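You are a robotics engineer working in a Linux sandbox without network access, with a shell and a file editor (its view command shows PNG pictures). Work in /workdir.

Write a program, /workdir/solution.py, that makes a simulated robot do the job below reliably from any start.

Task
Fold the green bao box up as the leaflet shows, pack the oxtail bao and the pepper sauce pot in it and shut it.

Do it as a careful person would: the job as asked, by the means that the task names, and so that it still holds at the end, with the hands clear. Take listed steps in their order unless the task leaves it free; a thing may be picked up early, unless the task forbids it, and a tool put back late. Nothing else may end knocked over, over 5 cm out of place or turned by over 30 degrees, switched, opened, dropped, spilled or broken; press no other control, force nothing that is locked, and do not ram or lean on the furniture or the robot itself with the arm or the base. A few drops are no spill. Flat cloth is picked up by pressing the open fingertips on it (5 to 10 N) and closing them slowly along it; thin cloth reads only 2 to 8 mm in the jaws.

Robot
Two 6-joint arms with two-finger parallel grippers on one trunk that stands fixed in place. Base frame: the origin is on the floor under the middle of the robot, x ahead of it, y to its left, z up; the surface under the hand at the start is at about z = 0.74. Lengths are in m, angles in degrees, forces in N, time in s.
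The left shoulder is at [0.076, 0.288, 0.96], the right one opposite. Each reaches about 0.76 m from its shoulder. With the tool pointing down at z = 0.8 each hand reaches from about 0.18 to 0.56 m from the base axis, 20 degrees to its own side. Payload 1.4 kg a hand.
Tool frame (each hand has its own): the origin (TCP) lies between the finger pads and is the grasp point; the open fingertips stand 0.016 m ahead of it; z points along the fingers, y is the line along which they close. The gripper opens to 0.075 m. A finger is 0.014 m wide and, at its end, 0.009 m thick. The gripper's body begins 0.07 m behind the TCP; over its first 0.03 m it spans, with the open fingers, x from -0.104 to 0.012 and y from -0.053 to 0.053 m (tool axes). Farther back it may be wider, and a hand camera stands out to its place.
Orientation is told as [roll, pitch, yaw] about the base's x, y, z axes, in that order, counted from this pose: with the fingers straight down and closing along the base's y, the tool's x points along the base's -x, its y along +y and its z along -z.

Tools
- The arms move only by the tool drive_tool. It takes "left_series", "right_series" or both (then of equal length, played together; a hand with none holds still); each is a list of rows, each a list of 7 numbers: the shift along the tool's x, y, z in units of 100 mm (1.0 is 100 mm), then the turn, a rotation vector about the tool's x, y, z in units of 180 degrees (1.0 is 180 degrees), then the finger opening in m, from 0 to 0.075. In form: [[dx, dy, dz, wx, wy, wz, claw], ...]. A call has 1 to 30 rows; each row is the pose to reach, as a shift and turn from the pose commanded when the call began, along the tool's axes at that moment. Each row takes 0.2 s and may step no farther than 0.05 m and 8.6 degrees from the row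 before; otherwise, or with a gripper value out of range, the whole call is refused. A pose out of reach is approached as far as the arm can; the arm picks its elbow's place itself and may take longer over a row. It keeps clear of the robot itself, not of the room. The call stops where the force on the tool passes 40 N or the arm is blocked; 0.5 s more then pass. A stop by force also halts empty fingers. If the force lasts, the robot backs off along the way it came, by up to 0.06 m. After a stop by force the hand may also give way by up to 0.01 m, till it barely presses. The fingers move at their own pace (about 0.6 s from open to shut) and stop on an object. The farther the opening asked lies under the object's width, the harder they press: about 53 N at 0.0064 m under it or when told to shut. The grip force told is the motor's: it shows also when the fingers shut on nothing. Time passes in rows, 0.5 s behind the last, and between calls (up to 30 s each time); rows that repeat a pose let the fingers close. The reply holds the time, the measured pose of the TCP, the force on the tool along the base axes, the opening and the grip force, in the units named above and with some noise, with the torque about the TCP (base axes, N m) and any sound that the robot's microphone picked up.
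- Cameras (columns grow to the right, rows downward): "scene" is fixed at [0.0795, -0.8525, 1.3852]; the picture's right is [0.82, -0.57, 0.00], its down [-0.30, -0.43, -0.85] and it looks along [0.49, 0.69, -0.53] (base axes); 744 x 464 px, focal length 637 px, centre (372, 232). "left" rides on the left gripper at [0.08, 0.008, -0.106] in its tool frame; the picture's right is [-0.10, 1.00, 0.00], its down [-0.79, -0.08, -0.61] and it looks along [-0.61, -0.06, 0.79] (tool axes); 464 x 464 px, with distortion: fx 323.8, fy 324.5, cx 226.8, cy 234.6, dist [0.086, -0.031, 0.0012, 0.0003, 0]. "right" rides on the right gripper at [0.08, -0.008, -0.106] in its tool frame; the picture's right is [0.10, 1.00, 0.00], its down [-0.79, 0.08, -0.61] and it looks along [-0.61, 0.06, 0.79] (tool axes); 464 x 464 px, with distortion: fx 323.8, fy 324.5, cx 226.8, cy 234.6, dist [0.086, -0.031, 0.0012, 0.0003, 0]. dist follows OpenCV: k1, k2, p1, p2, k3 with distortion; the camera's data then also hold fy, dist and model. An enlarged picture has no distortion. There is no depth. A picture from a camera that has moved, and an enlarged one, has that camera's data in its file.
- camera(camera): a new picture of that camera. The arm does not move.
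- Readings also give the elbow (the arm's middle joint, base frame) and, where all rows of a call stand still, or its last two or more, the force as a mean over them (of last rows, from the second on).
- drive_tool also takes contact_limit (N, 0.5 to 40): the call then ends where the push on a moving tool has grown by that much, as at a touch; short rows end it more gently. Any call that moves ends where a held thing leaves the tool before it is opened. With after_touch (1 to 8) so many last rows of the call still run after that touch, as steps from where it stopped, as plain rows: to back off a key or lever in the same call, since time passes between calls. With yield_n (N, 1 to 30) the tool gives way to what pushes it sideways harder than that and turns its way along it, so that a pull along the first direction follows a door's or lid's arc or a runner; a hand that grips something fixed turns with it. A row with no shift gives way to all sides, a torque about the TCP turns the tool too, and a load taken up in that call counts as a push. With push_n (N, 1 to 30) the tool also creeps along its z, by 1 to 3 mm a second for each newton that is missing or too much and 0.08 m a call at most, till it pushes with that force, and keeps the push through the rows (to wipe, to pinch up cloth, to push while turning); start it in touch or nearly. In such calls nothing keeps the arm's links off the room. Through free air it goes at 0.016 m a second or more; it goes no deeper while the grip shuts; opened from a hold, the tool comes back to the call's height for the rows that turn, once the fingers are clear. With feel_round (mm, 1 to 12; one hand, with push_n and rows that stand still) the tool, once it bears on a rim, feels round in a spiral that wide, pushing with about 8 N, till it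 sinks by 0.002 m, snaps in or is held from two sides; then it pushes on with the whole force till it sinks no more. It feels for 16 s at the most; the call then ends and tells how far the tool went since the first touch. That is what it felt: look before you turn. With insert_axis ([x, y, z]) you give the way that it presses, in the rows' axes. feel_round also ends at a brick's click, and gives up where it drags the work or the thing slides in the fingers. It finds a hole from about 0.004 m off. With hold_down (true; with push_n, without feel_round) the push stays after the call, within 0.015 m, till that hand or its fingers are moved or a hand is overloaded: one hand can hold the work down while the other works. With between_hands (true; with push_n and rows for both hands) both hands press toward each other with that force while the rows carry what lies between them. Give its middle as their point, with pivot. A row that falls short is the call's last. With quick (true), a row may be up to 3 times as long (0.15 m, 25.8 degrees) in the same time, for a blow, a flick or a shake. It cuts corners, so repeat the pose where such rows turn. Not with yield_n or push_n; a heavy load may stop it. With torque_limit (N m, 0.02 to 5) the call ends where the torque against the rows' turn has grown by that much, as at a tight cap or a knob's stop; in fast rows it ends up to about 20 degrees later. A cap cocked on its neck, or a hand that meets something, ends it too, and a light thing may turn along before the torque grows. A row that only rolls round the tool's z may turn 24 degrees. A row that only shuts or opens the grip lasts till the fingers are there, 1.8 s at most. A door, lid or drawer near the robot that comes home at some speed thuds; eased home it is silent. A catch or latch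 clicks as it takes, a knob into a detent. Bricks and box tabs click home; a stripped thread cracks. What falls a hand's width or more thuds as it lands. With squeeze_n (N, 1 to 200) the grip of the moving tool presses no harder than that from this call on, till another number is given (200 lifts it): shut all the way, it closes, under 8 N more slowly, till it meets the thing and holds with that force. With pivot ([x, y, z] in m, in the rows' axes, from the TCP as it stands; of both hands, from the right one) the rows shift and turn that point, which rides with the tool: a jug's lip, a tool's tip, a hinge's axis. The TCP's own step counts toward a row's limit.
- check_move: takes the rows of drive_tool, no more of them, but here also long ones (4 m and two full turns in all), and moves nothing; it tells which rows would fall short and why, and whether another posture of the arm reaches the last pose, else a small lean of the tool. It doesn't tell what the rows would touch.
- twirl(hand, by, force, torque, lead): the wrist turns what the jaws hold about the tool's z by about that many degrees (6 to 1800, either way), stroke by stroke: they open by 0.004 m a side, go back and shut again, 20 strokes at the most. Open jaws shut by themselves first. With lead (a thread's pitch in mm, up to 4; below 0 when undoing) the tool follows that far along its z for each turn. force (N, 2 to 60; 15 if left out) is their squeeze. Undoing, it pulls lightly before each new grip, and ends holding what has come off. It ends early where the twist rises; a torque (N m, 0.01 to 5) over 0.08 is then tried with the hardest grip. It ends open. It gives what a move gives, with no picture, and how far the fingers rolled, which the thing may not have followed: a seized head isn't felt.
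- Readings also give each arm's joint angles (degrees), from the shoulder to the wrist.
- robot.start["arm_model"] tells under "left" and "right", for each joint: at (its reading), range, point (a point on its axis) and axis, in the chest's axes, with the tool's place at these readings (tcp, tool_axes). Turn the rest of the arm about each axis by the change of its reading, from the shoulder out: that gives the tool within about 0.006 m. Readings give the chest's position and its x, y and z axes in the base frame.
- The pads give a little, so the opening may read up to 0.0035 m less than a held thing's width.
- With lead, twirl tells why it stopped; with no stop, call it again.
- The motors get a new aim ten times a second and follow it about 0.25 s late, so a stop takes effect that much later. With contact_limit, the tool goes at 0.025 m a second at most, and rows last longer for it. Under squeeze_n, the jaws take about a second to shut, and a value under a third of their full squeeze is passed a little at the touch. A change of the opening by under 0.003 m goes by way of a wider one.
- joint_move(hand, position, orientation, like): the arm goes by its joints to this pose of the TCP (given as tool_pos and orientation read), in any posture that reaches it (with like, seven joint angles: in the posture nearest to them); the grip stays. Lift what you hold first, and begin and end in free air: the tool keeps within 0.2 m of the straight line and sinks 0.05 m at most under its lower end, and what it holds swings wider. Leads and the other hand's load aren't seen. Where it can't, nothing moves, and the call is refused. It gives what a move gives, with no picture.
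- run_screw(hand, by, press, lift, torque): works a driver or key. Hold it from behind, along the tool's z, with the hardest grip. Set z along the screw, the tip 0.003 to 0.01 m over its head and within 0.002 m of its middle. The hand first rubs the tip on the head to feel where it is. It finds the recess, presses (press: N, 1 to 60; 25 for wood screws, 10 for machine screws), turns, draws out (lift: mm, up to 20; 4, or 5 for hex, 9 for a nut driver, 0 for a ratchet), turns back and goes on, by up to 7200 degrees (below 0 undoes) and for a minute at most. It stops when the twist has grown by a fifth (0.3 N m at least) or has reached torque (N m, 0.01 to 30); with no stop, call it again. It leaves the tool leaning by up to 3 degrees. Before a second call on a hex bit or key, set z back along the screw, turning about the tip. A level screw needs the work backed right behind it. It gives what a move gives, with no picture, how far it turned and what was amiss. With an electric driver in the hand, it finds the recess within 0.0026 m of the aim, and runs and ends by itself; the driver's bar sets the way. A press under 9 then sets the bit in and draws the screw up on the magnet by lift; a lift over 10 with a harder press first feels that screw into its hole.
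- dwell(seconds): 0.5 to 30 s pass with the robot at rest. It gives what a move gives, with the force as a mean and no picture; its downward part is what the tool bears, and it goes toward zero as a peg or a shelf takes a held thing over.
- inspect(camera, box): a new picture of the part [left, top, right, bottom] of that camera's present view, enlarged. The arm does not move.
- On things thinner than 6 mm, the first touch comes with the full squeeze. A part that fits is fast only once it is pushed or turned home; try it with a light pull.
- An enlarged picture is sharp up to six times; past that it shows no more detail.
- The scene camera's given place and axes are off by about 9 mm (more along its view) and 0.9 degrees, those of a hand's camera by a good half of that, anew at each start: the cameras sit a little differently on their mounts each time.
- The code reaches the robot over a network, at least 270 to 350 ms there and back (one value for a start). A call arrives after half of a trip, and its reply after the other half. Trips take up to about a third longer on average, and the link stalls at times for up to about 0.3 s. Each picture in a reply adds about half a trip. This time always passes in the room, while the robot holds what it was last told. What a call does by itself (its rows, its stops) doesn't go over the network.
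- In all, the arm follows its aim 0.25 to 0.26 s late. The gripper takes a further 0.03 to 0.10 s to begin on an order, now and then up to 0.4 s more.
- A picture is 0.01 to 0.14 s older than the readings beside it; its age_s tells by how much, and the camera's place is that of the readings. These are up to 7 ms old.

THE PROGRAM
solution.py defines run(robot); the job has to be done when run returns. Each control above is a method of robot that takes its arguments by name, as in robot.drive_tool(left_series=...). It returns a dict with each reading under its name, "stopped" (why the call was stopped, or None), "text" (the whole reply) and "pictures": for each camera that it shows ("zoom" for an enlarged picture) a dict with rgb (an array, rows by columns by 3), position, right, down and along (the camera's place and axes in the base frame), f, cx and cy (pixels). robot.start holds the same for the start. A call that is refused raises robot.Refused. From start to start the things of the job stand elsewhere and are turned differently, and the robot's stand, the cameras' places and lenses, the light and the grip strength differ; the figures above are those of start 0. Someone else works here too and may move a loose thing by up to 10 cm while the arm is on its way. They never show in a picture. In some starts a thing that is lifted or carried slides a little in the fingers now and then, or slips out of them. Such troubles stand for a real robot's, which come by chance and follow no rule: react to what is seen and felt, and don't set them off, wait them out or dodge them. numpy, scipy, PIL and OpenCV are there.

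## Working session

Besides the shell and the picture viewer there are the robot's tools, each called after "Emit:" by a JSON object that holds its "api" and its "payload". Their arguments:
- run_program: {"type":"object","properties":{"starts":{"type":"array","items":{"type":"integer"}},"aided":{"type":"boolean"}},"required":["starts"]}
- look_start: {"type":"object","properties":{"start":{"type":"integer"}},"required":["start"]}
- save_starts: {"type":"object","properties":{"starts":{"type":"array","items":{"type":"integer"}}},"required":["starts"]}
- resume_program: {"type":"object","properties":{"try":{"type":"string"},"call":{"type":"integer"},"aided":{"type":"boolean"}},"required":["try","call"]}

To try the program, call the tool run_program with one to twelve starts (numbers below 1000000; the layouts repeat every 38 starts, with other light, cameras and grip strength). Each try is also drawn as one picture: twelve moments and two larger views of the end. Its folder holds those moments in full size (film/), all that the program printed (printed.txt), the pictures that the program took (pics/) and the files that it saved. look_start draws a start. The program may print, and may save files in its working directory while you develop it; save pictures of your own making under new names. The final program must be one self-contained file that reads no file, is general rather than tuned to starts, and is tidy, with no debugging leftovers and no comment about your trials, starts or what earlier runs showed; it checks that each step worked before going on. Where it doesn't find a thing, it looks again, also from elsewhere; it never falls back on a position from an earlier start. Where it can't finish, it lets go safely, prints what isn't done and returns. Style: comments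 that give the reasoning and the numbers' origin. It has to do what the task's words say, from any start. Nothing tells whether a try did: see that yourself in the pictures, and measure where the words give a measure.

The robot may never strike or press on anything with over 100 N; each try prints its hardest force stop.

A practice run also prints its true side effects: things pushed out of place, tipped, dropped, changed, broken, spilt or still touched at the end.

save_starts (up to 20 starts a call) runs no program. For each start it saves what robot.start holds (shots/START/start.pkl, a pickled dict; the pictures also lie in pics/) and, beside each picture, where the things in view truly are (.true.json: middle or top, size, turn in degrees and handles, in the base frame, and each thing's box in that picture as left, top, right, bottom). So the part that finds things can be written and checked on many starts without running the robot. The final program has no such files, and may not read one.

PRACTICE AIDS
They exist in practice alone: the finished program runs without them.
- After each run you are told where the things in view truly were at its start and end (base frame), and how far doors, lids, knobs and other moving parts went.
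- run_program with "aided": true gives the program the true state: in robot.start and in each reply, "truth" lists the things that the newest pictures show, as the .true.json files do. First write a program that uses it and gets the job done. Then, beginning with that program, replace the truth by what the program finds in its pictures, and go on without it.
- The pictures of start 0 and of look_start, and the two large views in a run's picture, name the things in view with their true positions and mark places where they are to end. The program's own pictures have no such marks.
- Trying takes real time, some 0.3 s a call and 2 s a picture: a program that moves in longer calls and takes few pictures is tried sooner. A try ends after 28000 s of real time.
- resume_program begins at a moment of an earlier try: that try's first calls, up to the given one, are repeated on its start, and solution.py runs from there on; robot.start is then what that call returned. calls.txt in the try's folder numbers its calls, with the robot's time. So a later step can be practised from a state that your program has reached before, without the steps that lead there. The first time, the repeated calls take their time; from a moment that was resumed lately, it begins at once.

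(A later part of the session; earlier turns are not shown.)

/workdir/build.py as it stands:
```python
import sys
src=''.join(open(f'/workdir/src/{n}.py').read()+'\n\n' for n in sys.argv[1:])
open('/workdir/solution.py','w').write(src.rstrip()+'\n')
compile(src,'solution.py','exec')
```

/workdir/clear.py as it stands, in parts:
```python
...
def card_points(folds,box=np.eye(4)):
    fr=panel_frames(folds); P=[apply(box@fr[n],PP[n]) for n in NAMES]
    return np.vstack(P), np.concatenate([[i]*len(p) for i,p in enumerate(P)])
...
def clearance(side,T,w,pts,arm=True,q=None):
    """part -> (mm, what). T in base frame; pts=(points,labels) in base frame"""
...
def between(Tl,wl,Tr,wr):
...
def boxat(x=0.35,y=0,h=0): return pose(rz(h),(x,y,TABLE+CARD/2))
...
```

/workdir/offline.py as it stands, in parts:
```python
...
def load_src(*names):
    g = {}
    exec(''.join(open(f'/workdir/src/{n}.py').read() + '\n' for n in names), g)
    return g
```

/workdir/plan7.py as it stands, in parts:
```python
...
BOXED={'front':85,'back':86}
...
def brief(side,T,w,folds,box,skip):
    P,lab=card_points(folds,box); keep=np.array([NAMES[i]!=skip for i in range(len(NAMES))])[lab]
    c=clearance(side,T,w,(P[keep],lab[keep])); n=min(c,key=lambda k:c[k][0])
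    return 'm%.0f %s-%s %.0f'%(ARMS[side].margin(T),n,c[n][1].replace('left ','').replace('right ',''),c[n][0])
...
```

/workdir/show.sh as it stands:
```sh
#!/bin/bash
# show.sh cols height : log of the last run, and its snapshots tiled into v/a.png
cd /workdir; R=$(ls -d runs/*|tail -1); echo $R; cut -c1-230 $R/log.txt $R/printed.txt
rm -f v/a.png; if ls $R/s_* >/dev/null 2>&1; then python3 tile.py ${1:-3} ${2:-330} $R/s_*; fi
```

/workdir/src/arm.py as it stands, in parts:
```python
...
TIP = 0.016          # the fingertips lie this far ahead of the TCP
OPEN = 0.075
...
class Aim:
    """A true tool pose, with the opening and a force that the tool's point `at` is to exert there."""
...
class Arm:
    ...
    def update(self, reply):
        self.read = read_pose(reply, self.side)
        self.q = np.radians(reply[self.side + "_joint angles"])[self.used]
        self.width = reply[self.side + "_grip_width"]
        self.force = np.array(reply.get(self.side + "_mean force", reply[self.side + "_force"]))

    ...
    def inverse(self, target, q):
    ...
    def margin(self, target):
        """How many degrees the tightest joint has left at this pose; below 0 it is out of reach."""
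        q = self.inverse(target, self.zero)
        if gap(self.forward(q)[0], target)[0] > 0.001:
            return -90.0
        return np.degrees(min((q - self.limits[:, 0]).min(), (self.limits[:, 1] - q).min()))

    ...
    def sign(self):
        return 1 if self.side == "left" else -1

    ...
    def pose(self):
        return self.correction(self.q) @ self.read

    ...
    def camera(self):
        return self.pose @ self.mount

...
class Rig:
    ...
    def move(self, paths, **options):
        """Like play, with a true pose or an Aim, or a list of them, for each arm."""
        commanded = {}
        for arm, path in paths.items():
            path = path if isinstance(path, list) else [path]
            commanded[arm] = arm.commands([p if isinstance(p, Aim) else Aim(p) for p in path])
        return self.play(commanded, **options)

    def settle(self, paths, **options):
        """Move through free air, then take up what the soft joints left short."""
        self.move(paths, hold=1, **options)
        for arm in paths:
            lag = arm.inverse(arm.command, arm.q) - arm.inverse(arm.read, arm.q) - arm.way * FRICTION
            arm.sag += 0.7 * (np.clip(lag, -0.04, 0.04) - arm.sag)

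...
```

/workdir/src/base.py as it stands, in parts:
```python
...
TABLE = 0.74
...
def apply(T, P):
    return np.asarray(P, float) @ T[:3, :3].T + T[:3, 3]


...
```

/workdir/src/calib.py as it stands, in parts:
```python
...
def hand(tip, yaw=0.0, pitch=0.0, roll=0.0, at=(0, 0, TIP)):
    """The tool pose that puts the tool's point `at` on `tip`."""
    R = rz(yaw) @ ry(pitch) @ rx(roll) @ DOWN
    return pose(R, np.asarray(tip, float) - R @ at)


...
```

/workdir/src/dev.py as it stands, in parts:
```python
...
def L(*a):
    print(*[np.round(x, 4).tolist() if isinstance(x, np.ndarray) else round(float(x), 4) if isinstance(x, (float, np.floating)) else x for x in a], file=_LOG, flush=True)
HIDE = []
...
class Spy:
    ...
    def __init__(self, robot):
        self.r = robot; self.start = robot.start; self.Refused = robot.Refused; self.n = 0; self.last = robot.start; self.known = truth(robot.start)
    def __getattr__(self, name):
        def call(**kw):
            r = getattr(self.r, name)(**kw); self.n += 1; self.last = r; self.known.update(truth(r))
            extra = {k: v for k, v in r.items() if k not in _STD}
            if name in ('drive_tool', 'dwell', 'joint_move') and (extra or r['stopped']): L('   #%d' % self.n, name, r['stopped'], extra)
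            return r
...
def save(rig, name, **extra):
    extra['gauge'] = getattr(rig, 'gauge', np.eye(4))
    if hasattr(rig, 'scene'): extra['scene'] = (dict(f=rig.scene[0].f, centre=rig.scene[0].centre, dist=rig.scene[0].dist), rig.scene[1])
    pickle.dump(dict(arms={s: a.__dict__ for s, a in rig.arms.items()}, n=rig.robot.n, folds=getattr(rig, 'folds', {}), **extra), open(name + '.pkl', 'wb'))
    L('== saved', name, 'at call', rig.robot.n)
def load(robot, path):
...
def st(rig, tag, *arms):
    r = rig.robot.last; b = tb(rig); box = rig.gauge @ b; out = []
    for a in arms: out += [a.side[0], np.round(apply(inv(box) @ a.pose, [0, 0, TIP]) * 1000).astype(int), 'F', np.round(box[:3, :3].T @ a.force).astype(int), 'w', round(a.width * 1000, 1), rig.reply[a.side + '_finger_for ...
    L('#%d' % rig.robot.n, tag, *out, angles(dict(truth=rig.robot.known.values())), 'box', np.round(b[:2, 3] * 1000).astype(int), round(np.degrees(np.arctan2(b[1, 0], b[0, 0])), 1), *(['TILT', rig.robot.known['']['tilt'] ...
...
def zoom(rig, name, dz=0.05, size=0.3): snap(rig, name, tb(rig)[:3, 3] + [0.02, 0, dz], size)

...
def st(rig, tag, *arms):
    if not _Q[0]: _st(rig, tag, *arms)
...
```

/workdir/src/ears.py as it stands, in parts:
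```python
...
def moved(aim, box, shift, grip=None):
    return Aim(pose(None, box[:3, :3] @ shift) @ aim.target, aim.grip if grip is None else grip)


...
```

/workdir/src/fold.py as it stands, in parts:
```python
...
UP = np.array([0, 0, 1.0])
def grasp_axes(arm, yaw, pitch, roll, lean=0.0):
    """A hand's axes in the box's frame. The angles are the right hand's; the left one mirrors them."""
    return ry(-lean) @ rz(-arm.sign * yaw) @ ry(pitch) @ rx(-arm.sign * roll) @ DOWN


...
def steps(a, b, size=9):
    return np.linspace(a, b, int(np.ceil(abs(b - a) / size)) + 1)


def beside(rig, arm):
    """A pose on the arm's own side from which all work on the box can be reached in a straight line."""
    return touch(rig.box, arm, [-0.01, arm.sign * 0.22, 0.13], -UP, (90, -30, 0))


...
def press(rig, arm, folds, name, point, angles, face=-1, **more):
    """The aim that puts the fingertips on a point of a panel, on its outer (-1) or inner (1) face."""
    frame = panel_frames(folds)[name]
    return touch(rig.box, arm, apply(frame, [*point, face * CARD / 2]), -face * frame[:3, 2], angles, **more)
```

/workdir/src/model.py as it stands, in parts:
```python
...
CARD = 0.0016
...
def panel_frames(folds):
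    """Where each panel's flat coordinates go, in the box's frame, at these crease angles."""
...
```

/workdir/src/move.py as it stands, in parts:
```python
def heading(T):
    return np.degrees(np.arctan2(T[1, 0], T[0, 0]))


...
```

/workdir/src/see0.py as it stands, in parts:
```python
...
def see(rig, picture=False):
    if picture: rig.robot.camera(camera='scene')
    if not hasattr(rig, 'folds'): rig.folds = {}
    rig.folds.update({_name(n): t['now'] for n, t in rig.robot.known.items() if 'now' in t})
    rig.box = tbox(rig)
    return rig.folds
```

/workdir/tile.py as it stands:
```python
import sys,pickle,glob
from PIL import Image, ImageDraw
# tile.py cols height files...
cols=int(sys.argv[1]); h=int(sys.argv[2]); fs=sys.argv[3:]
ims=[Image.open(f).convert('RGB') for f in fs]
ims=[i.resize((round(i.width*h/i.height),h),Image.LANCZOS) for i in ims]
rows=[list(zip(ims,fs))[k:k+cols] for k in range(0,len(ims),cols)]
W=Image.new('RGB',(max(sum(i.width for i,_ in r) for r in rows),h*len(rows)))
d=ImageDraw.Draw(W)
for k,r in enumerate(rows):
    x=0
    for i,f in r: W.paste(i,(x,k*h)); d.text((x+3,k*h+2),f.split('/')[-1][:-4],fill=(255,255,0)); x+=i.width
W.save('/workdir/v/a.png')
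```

```bash
cd /workdir && cat > src/lid.py <<'EOF'
def pack(rig, arm, centre, yaw, spot, width):
    f = lambda p, yaw, z, grip=None: Aim(hand([p[0], p[1], TABLE + z], yaw, -28), grip)
    to, turned = apply(rig.box, [*spot, 0]), heading(rig.box) - arm.sign * 90
    rig.settle({arm: [f(centre, yaw, 0.13, OPEN), f(centre, yaw, 0.06)]}, squeeze_n=200)
    rig.move({arm: f(centre, yaw, 0.010)}, step=0.015, hold=1)
    rig.move({arm: f(centre, yaw, 0.010, 0.0)}, hold=6, squeeze_n=10); L('grip', arm.width, arm.force)
    side = apply(rig.box, [-0.01, arm.sign * 0.2, 0])
    rig.settle({arm: [f(centre, yaw, 0.10), f(side, turned, 0.11), f(to, turned, 0.10)]}, step=0.025); L('carried', arm.width)
    rig.move({arm: f(to, turned, 0.012)}, step=0.012, hold=1); st(rig, 'set down', arm)
    rig.move({arm: f(to, turned, 0.012, width + 0.010)}, hold=3, squeeze_n=200)
    rig.move({arm: [f(to, turned, 0.10), beside(rig, arm)]})


def on_tuck(rig, arm, lid, tuck, grip=None, y=0.060, slant=0):
    frame = panel_frames({"back": rig.folds["back"], "lid": lid, "tuck": tuck})["tuck"]
    z = -np.array([np.sin(np.radians(slant)), arm.sign * np.cos(np.radians(slant)), 0])
    across = np.array([0, 0, -arm.sign])
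    R = np.array([np.cross(across, z), across, z]).T
    return Aim(rig.box @ frame @ pose(R, np.array([0.2324 + 0.030, arm.sign * 0.060, 0]) - z * (y - 0.060)), grip)


def pinch_tuck(rig, arm, tuck, slant=0):
    f = lambda *a: on_tuck(rig, arm, 0, tuck, *a, slant=slant)
    rig.settle({arm: [f(0.045, 0.14), f(0.045, 0.11)]}, squeeze_n=200)
    rig.move({arm: f(0.045)}, step=0.015, hold=1)
    rig.move({arm: f(0.0)}, hold=5, squeeze_n=35); st(rig, 'pinched', arm)


def leave_tuck(rig, arm, lid, tuck, slant=0):
    f = lambda *a: on_tuck(rig, arm, lid, tuck, *a, slant=slant)
    rig.move({arm: [f(0.04), f(0.04), f(0.04), f(0.04, 0.13)]}, squeeze_n=200)


def on_lid_wing(rig, arm, a, **more):
    name = arm.side + " wing"
    folds = {"back": rig.folds["back"], name: a}
    r = np.interp(a, [40, 90], [0.044, 0.036])
    width = np.interp(a, [30, 75, 110, 145, 163], [0.0, 0.058, 0.054, 0.029, 0.012])
    return press(rig, arm, folds, name, (0.1229 + 0.056, arm.sign * (0.0825 + r)), (90, -72, 0), width=width, finger=-arm.sign,
                 push=0.5 * panel_frames(folds)[name][:3, 2])


def fold_wing(rig, arm, top=150):
    s = arm.sign
    f = lambda a: on_lid_wing(rig, arm, a)
    rig.settle({arm: [moved(f(-22), rig.box, [-0.02, s * 0.07, 0.02]), moved(f(-22), rig.box, [0, s * 0.05, 0])]}, squeeze_n=200)
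    rig.move({arm: f(-22)}); st(rig, 'behind', arm)
    for a, b in ((-22, 100), (100, top)):
        rig.move({arm: [f(x) for x in steps(a, b, 12)]}, hold=2); see(rig, True); st(rig, 'wing %d' % b, arm)
    rig.move({arm: [f(x) for x in steps(top, 70, 15)] + [moved(f(70), rig.box, [0, s * 0.05, 0.0])]}); st(rig, 'eased', arm)


def on_roof(rig, arm, back, lid, tuck, d, roll, down=0.0, y=0.0):
    """One fingertip on the tuck, d from its crease, and the other behind the ridge on the lid."""
    frames = panel_frames({"back": back, "lid": lid, "tuck": tuck})
    R = grasp_axes(arm, 90, -36, roll)
    across = R[:, 1] * np.sign(R[0, 1])
    front = apply(frames["tuck"], [0.2324 + d, arm.sign * y, -CARD / 2])
    inward = frames["lid"][:3, 2]
    reach = (apply(frames["lid"], [0.2, 0, -CARD / 2]) - front) @ inward / min(across @ inward, -0.05)
    width = np.clip(reach, 0.02, OPEN)
    return Aim(rig.box @ pose(R, front + across * width / 2 - R @ [0.007, 0, TIP]), width, -UP * down)
EOF
cat > plan9.py <<'EOF'
from plan7 import *
globals().update(load_src('base','model','vision0','arm','calib','fold','move','ears','lid'))
class R: pass
rig=R(); rig.box=box=boxat(0.41,0,0); rig.folds=dict(BOXED,back=84)
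Lh,Rh=ARMS['left'],ARMS['right']
for sl in (-5,0,8):
  for t in (0,50,90,105,115):
    f=dict(rig.folds,tuck=t); print('tuck',sl,t,brief('right',on_tuck(rig,Rh,0,t,slant=sl).target,0.002,f,box,'tuck'))
f=dict(rig.folds,tuck=0); print('entry',brief('right',on_tuck(rig,Rh,0,0,y=0.11).target,0.045,f,box,'tuck'))
for a in (-22,0,40,75,110,130,150):
    f=dict(rig.folds,tuck=50); f['left wing']=a; A=on_lid_wing(rig,Lh,a)
    print('wing',a,brief('left',A.target,A.grip,f,box,'left wing'),between(A.target,A.grip,on_tuck(rig,Rh,0,50).target,0.002))
f=dict(rig.folds,tuck=50); f['left wing']=85; print('pinch2',brief('left',on_tuck(rig,Lh,0,50,slant=15).target,0.03,f,box,'tuck'))
for k in ((84,0,65,0.04,-30),(86,10,85,0.038,-30),(88,25,95,0.035,-20),(88,40,108,0.032,0),(88,55,112,0.03,15),(88,70,110,0.024,20)):
    f=dict(BOXED,back=k[0],lid=k[1],tuck=k[2]); f['left wing']=f['right wing']=88
    A=on_roof(rig,Rh,*k); c=clearance('right',A.target,A.grip,card_points(f,box))
    print(k,round(A.grip,3),np.round(A.target[:3,2],2),'m%.0f'%Rh.margin(A.target),{n:(round(v[0]),v[1]) for n,v in c.items() if v[0]<12})
EOF
python3 plan9.py
```

```text
tuck -5 0 m-4 camera-wing 3
tuck -5 50 m-15 body-wing 20
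tuck -5 90 m1 body-wing 10
tuck -5 105 m-43 body-wing -0
tuck -5 115 m-49 body-wing -7
tuck 0 0 m8 camera-wing 10
tuck 0 50 m9 camera-wing 17
tuck 0 90 m5 body-wing 17
tuck 0 105 m-33 body-wing 5
tuck 0 115 m-33 body-wing -1
tuck 8 0 m11 tip+1-lid 18
tuck 8 50 m17 camera-wing 18
tuck 8 90 m5 tip+1-lid 18
tuck 8 105 m-26 body-wing 12
tuck 8 115 m-23 body-wing 5
entry m1 tip+1-lid 22
wing -22 m16 tip+1-lid 35 finger+1-finger+1 164
wing 0 m16 tip+1-lid 39 finger+1-finger+1 170
wing 40 m16 tip+1-lid 31 finger+1-finger+1 161
wing 75 m17 tip-1-lid 23 finger+1-finger+1 137
wing 110 m18 finger+1-lid 14 finger+1-finger+1 115
wing 130 m19 finger+1-lid 5 finger+1-finger+1 104
wing 150 m20 finger+1-lid -1 finger+1-finger+1 95
pinch2 m25 finger-1-wing 11
(84, 0, 65, 0.04, -30) 0.045 [ 0.5   0.51 -0.7 ] m69 {'finger+1': (-2, 'tuck'), 'tip+1': (-3, 'tuck')}
(86, 10, 85, 0.038, -30) 0.043 [ 0.5   0.51 -0.7 ] m67 {'finger+1': (5, 'tuck'), 'tip+1': (0, 'tuck'), 'tip-1': (11, 'tuck')}
(88, 25, 95, 0.035, -20) 0.037 [ 0.34  0.55 -0.76] m66 {'finger+1': (9, 'tuck'), 'finger-1': (4, 'lid'), 'tip+1': (2, 'tuck'), 'tip-1': (0, 'lid')}
(88, 40, 108, 0.032, 0) 0.04 [ 0.    0.59 -0.81] m52 {'finger+1': (6, 'tuck'), 'finger-1': (6, 'lid'), 'tip+1': (3, 'tuck'), 'tip-1': (0, 'lid')}
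(88, 55, 112, 0.03, 15) 0.07 [-0.26  0.57 -0.78] m31 {'finger+1': (-1, 'tuck'), 'finger-1': (7, 'lid'), 'tip+1': (0, 'tuck'), 'tip-1': (2, 'lid')}
(88, 70, 110, 0.024, 20) 0.075 [-0.34  0.55 -0.76] m26 {'finger+1': (-7, 'tuck'), 'finger-1': (-3, 'lid'), 'tip+1': (-3, 'tuck'), 'tip-1': (-5, 'lid')}
```

```bash
cd /workdir && python3 - <<'EOF'
s=open('plan9.py').read()
i=s.index("for sl in"); j=s.index("for k in ((84")
s=s[:i]+'''q=Rh.zero
for l,t in ((0,0),(-4,50),(-8,90),(-12,110),(-12,120),(-12,128)):
    T=on_tuck(rig,Rh,l,t,slant=3).target; q=Rh.inverse(T,q); print(l,t,np.round(np.degrees(q)))
'''+s[j:].replace("((84,0,65,0.04,-30),(86,10,85,0.038,-30),(88,25,95,0.035,-20),(88,40,108,0.032,0),(88,55,112,0.03,15),(88,70,110,0.024,20))","((84,0,65,0.04,25),(86,10,85,0.038,25),(88,25,95,0.035,15),(88,40,108,0.032,-5),(88,55,112,0.03,-20),(88,70,110,0.024,-25),(88,70,110,0.024,-35))")
open('plan9.py','w').write(s)
EOF
python3 plan9.py
```

```text
0 0 [ 10.  35. 107. -35.  10. -11.]
-4 50 [ 11.  31. 124. -55.  13. -50.]
-8 90 [ 12.  39. 130. -76.  15. -79.]
-12 110 [ 12.  46. 127. -84.  15. -92.]
-12 120 [  12.   50.  126.  -88.   15. -100.]
-12 128 [  12.   53.  124.  -91.   15. -106.]
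(84, 0, 65, 0.04, 25) 0.039 [-0.42  0.53 -0.73] m-90 {'finger+1': (8, 'tuck'), 'tip+1': (1, 'tuck'), 'tip-1': (5, 'lid')}
(86, 10, 85, 0.038, 25) 0.045 [-0.42  0.53 -0.73] m-90 {'finger+1': (9, 'tuck'), 'finger-1': (6, 'lid'), 'tip+1': (3, 'tuck'), 'tip-1': (1, 'lid')}
(88, 25, 95, 0.035, 15) 0.044 [-0.26  0.57 -0.78] m19 {'finger+1': (7, 'tuck'), 'finger-1': (6, 'lid'), 'tip+1': (2, 'tuck'), 'tip-1': (0, 'lid')}
(88, 40, 108, 0.032, -5) 0.038 [ 0.09  0.59 -0.81] m59 {'finger+1': (6, 'tuck'), 'finger-1': (6, 'lid'), 'tip+1': (3, 'tuck'), 'tip-1': (2, 'lid')}
(88, 55, 112, 0.03, -20) 0.037 [ 0.34  0.55 -0.76] m56 {'finger+1': (6, 'tuck'), 'finger-1': (6, 'lid'), 'tip+1': (1, 'tuck'), 'tip-1': (1, 'lid')}
(88, 70, 110, 0.024, -25) 0.036 [ 0.42  0.53 -0.73] m49 {'finger+1': (5, 'tuck'), 'finger-1': (7, 'lid'), 'tip+1': (1, 'tuck'), 'tip-1': (1, 'lid')}
(88, 70, 110, 0.024, -35) 0.032 [ 0.57  0.48 -0.66] m42 {'finger+1': (6, 'tuck'), 'finger-1': (6, 'lid'), 'tip+1': (1, 'tuck'), 'tip-1': (1, 'lid')}
```

```bash
cd /workdir && python3 - <<'EOF'
s=open('src/lid.py').read()
i=s.index("def on_roof")
s=s[:i]+'''def on_roof(rig, arm, back, lid, tuck, roll, spare=0.0, d=0.032):
    """One fingertip on the tuck, d from its crease, and the other behind the ridge on the lid."""
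    frames = panel_frames({"back": back, "lid": lid, "tuck": tuck})
    R = grasp_axes(arm, 90, -36, roll)
    across = R[:, 1] * np.sign(R[0, 1])
    front = apply(frames["tuck"], [0.2324 + d, 0, -CARD / 2])
    inward = frames["lid"][:3, 2]
    reach = (apply(frames["lid"], [0.2, 0, -CARD / 2]) - front) @ inward / min(across @ inward, -0.05)
    width = np.clip(reach + spare, 0.02, OPEN)
    return Aim(rig.box @ pose(R, front + across * width / 2 - R @ [0.007, 0, TIP]), width)


ROOF_KEYS = [(84, 0, 65, 3, 0.02), (84, 0, 100, 3, 0.015), (86, 20, 105, 0, 0.004), (88, 40, 112, -8, 0),
             (88, 55, 114, -18, 0), (88, 68, 110, -22, 0)]


def on_lid(rig, arm, lid, u=0.074, roll=0, width=0.07, N=0):
    return press(rig, arm, {"back": 88, "lid": lid}, "lid", (0.1229 + u, 0), (90, -36, roll), width=width,
                 finger=-arm.sign, push=-UP * N)


def shut_lid(rig, arm):
    f = lambda *k: on_roof(rig, arm, *k)
    first = f(*ROOF_KEYS[0])
    rig.settle({arm: [moved(first, rig.box, [-0.02, arm.sign * 0.16, 0.04]), moved(first, rig.box, [0, 0, 0.035])]}, squeeze_n=200)
    for k in ROOF_KEYS:
        rig.move({arm: f(*k)}, step=0.01, hold=2); see(rig, True); st(rig, 'roof %d %d' % k[1:3], arm)
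    zoom(rig, 'in', 0.06, 0.25)
    rig.move({arm: on_lid(rig, arm, 70)}, step=0.01, hold=2); see(rig, True); st(rig, 'open', arm)
    rig.move({arm: [on_lid(rig, arm, 85), on_lid(rig, arm, 92, N=4)]}, step=0.008, hold=2); see(rig, True); st(rig, 'down', arm)
    rig.move({arm: [on_lid(rig, arm, 88), moved(on_lid(rig, arm, 88), rig.box, [0, 0, 0.06]), beside(rig, arm)]}); see(rig, True); st(rig, 'off', arm)
'''
open('src/lid.py','w').write(s)
s=open('src/dev.py').read()
s=s.replace("r = getattr(self.r, name)(**kw); self.n += 1;","t0 = time.time(); r = getattr(self.r, name)(**kw); self.n += 1; self.spent[name] = self.spent.get(name, 0) + time.time() - t0;").replace("self.n = 0; self.last","self.n = 0; self.spent = {}; self.last")
open('src/dev.py','w').write(s)
EOF
cat > src/g4.py <<'EOF'
@guarded
def run(robot):
    rig, d = load(robot, '066_start0/both'); Lh, Rh = rig.left, rig.right
    see(rig, True); st(rig, 'start'); HIDE.extend(['ear', 'outer', 'inner', 'top'])
    if min(rig.folds['left outer'], rig.folds['right outer']) < 85: return
    rig.folds.update(back=84, front=84)
    pack(rig, Lh, apply(rig.gauge, [0.418, 0.5, 0.76]), 50, (0.010, 0.026), 0.053)
    pack(rig, Rh, apply(rig.gauge, [0.362, -0.425, 0.76]), 45, (0.0, -0.043), 0.050)
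    see(rig, True); zoom(rig, 'packed', 0.06, 0.3); save(rig, 'packed')
    pinch_tuck(rig, Rh, 0, 3)
    for l, t in ((-4, 50), (-8, 90), (-12, 116), (0, 50)):
        rig.move({Rh: on_tuck(rig, Rh, l, t, slant=3)}, step=0.012, hold=3); B = rig.box; F = dict(rig.folds); see(rig, True); st(rig, 'tuck %d' % t, Rh); rig.box = B; rig.folds = F
    see(rig); fold_wing(rig, Lh)
    pinch_tuck(rig, Lh, 50, 15); leave_tuck(rig, Rh, 0, 50, 3); see(rig, True)
    fold_wing(rig, Rh); leave_tuck(rig, Lh, 0, 50, 15); rig.move({Lh: beside(rig, Lh), Rh: beside(rig, Rh)})
    see(rig, True); st(rig, 'ready'); zoom(rig, 'ready', 0.08, 0.35); save(rig, 'ready')
    shut_lid(rig, Rh); zoom(rig, 'end', 0.05, 0.25); L(rig.robot.spent)
EOF
python3 build.py base model vision0 arm calib dev see0 fold move walls ears sides lid g4
```

```text
(no output)
```

Emit:
{"api": "resume_program", "payload": {"try": "066_start0", "call": 297, "aided": true}}

```text
start 0: the program ran to its end; ended at 699 s after 1 calls; force stops 0; side effects: none; picture: runs/067_start0/film.png
truly, at the start (base frame, m): green bao box middle [0.37, -0.074, 0.741], turned -84.0 degrees; oxtail bao middle [0.436, 0.278, 0.761], turned 51.0 degrees; green bao box inside top [0.374, -0.074, 0.742], turned -84.0 degrees; pepper sauce pot middle [0.504, -0.331, 0.756], turned -177.0 degrees; green bao box left wall top middle [0.354, 0.085, 0.741], turned to 0.0 degrees (shut 90.0, open 0.0); green bao box left outer wall middle [0.358, 0.049, 0.741], turned to -0.0 degrees (shut 90.0, open 0.0); green bao box left inner wall middle [0.351, 0.12, 0.741], turned to 0.0 degrees (shut 90.0, open 0.0); green bao box left front ear middle [0.272, 0.029, 0.741], turned to -0.0 degrees (shut 90.0,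 open 0.0); green bao box left back ear middle [0.446, 0.047, 0.741], turned to 0.0 degrees (shut 90.0, open 0.0); green bao box right wall top middle [0.387, -0.234, 0.741], turned to 0.0 degrees (shut 90.0, open 0.0); green bao box right inner wall middle [0.39, -0.269, 0.741], turned to 0.0 degrees (shut 90.0, open 0.0); green bao box right outer wall middle [0.383, -0.198, 0.741], turned to -0.0 degrees (shut 90.0, open 0.0); green bao box right front ear middle [0.294, -0.196, 0.741], turned to -0.0 degrees (shut 90.0, open 0.0); green bao box front wall middle [0.282, -0.083, 0.741], turned to 0.0 degrees (shut 90.0, open 0.0); green bao box right back ear middle [0.469, -0.178, 0.741], turned to 0.0 degrees (shut 90.0, open 0.0); green bao box back wall middle [0.46, -0.065, 0.741], turned to -0.0 degrees (shut 90.0, open 0.0)
truly, at the end (base frame, m): green bao box middle [0.454, -0.007, 0.765], turned -78.0 degrees; oxtail bao middle [0.418, 0.5, 0.761], turned 50.0 degrees; pepper sauce pot middle [0.362, -0.425, 0.756], turned -177.0 degrees; green bao box left wall top middle [0.449, 0.128, 0.814], turned to 30.3 degrees (shut 90.0, open 0.0); green bao box left inner wall middle [0.462, 0.1, 0.829], turned to 72.6 degrees (shut 90.0, open 0.0); green bao box left front ear middle [0.419, 0.076, 0.811], turned to 89.0 degrees (shut 90.0, open 0.0); green bao box left outer wall middle [0.442, 0.104, 0.789], turned to 51.4 degrees (shut 90.0, open 0.0); green bao box right front ear middle [0.455, -0.1, 0.811], turned to 84.0 degrees (shut 90.0, open 0.0); green bao box left back ear middle [0.489, 0.094, 0.781], turned to 82.4 degrees (shut 90.0, open 0.0); green bao box right inner wall middle [0.494, -0.199, 0.766], turned to 0.9 degrees (shut 90.0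, open 0.0); green bao box right wall top middle [0.487, -0.164, 0.765], turned to 0.8 degrees (shut 90.0, open 0.0); green bao box right outer wall middle [0.479, -0.129, 0.765], turned to 0.4 degrees (shut 90.0, open 0.0); green bao box front wall middle [0.414, -0.016, 0.82], turned to 82.8 degrees (shut 90.0, open 0.0); green bao box right back ear middle [0.528, -0.09, 0.78], turned to 72.1 degrees (shut 90.0, open 0.0); green bao box left lid wing middle [0.579, 0.129, 0.774], turned to 1.5 degrees (shut 90.0, open 0.0); green bao box back wall middle [0.526, 0.008, 0.765], turned to 70.9 degrees (shut 90.0, open 0.0)
truly, parts that move: green bao box left wall top turns from 90 (shut) to 0 (open) degrees: 0 at the start, 0 to 30.3 on the way, 30.3 at the end; green bao box left outer wall turns from 90 (shut) to 0 (open) degrees: -0 at the start, -3.8 to 90.4 on the way, 51.4 at the end; green bao box left inner wall turns from 90 (shut) to 0 (open) degrees: 0 at the start, 0 to 129.3 on the way, 72.6 at the end; green bao box left front ear turns from 90 (shut) to 0 (open) degrees: -0 at the start, -0 to 90 on the way, 89 at the end; green bao box left back ear turns from 90 (shut) to 0 (open) degrees: 0 at the start, 0 to 90 on the way, 82.4 at the end; green bao box right wall top turns from 90 (shut) to 0 (open) degrees: 0 at the start, 0 to 0.8 on the way, 0.8 at the end; green bao box right inner wall turns from 90 (shut) to 0 (open) degrees: 0 at the start, 0 to 0.9 on the way, 0.9 at the end; green bao box right outer wall turns from 90 (shut) to 0 (open) degrees: -0 at the start, -0.4 to 2.2 on the way, 0.4 at the end
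```

```bash
cd /workdir && ./show.sh 2 450
```

```text
runs/067_start0
resume left off by [0.0355, 6.855]
resume right off by [0.0924, 32.6844]
#298 start bw=71 fw=83 lbe=82 lfe=89 liw=73 low=51 lwt=30 rbe=72 rfe=84 box [454, -7] 11.9 TILT 25
```

View /workdir/v/a.png

```text
The path /workdir/v/a.png does not exist. Please provide a valid path.
```

```bash
cd /workdir && cat > solution.py <<'EOF'
import time
def run(robot):
    t=time.time(); robot.dwell(seconds=20); a=time.time()
    robot.drive_tool(left_series=[[0,0,-0.005*i,0,0,0,0.075] for i in range(30)]); b=time.time()
    robot.camera(camera='scene'); c=time.time()
    robot.camera(camera='left'); d=time.time()
    open('log.txt','w').write(str([round(x,1) for x in (t%10000,a-t,b-a,c-b,d-c)]))
EOF
```

```text
(no output)
```

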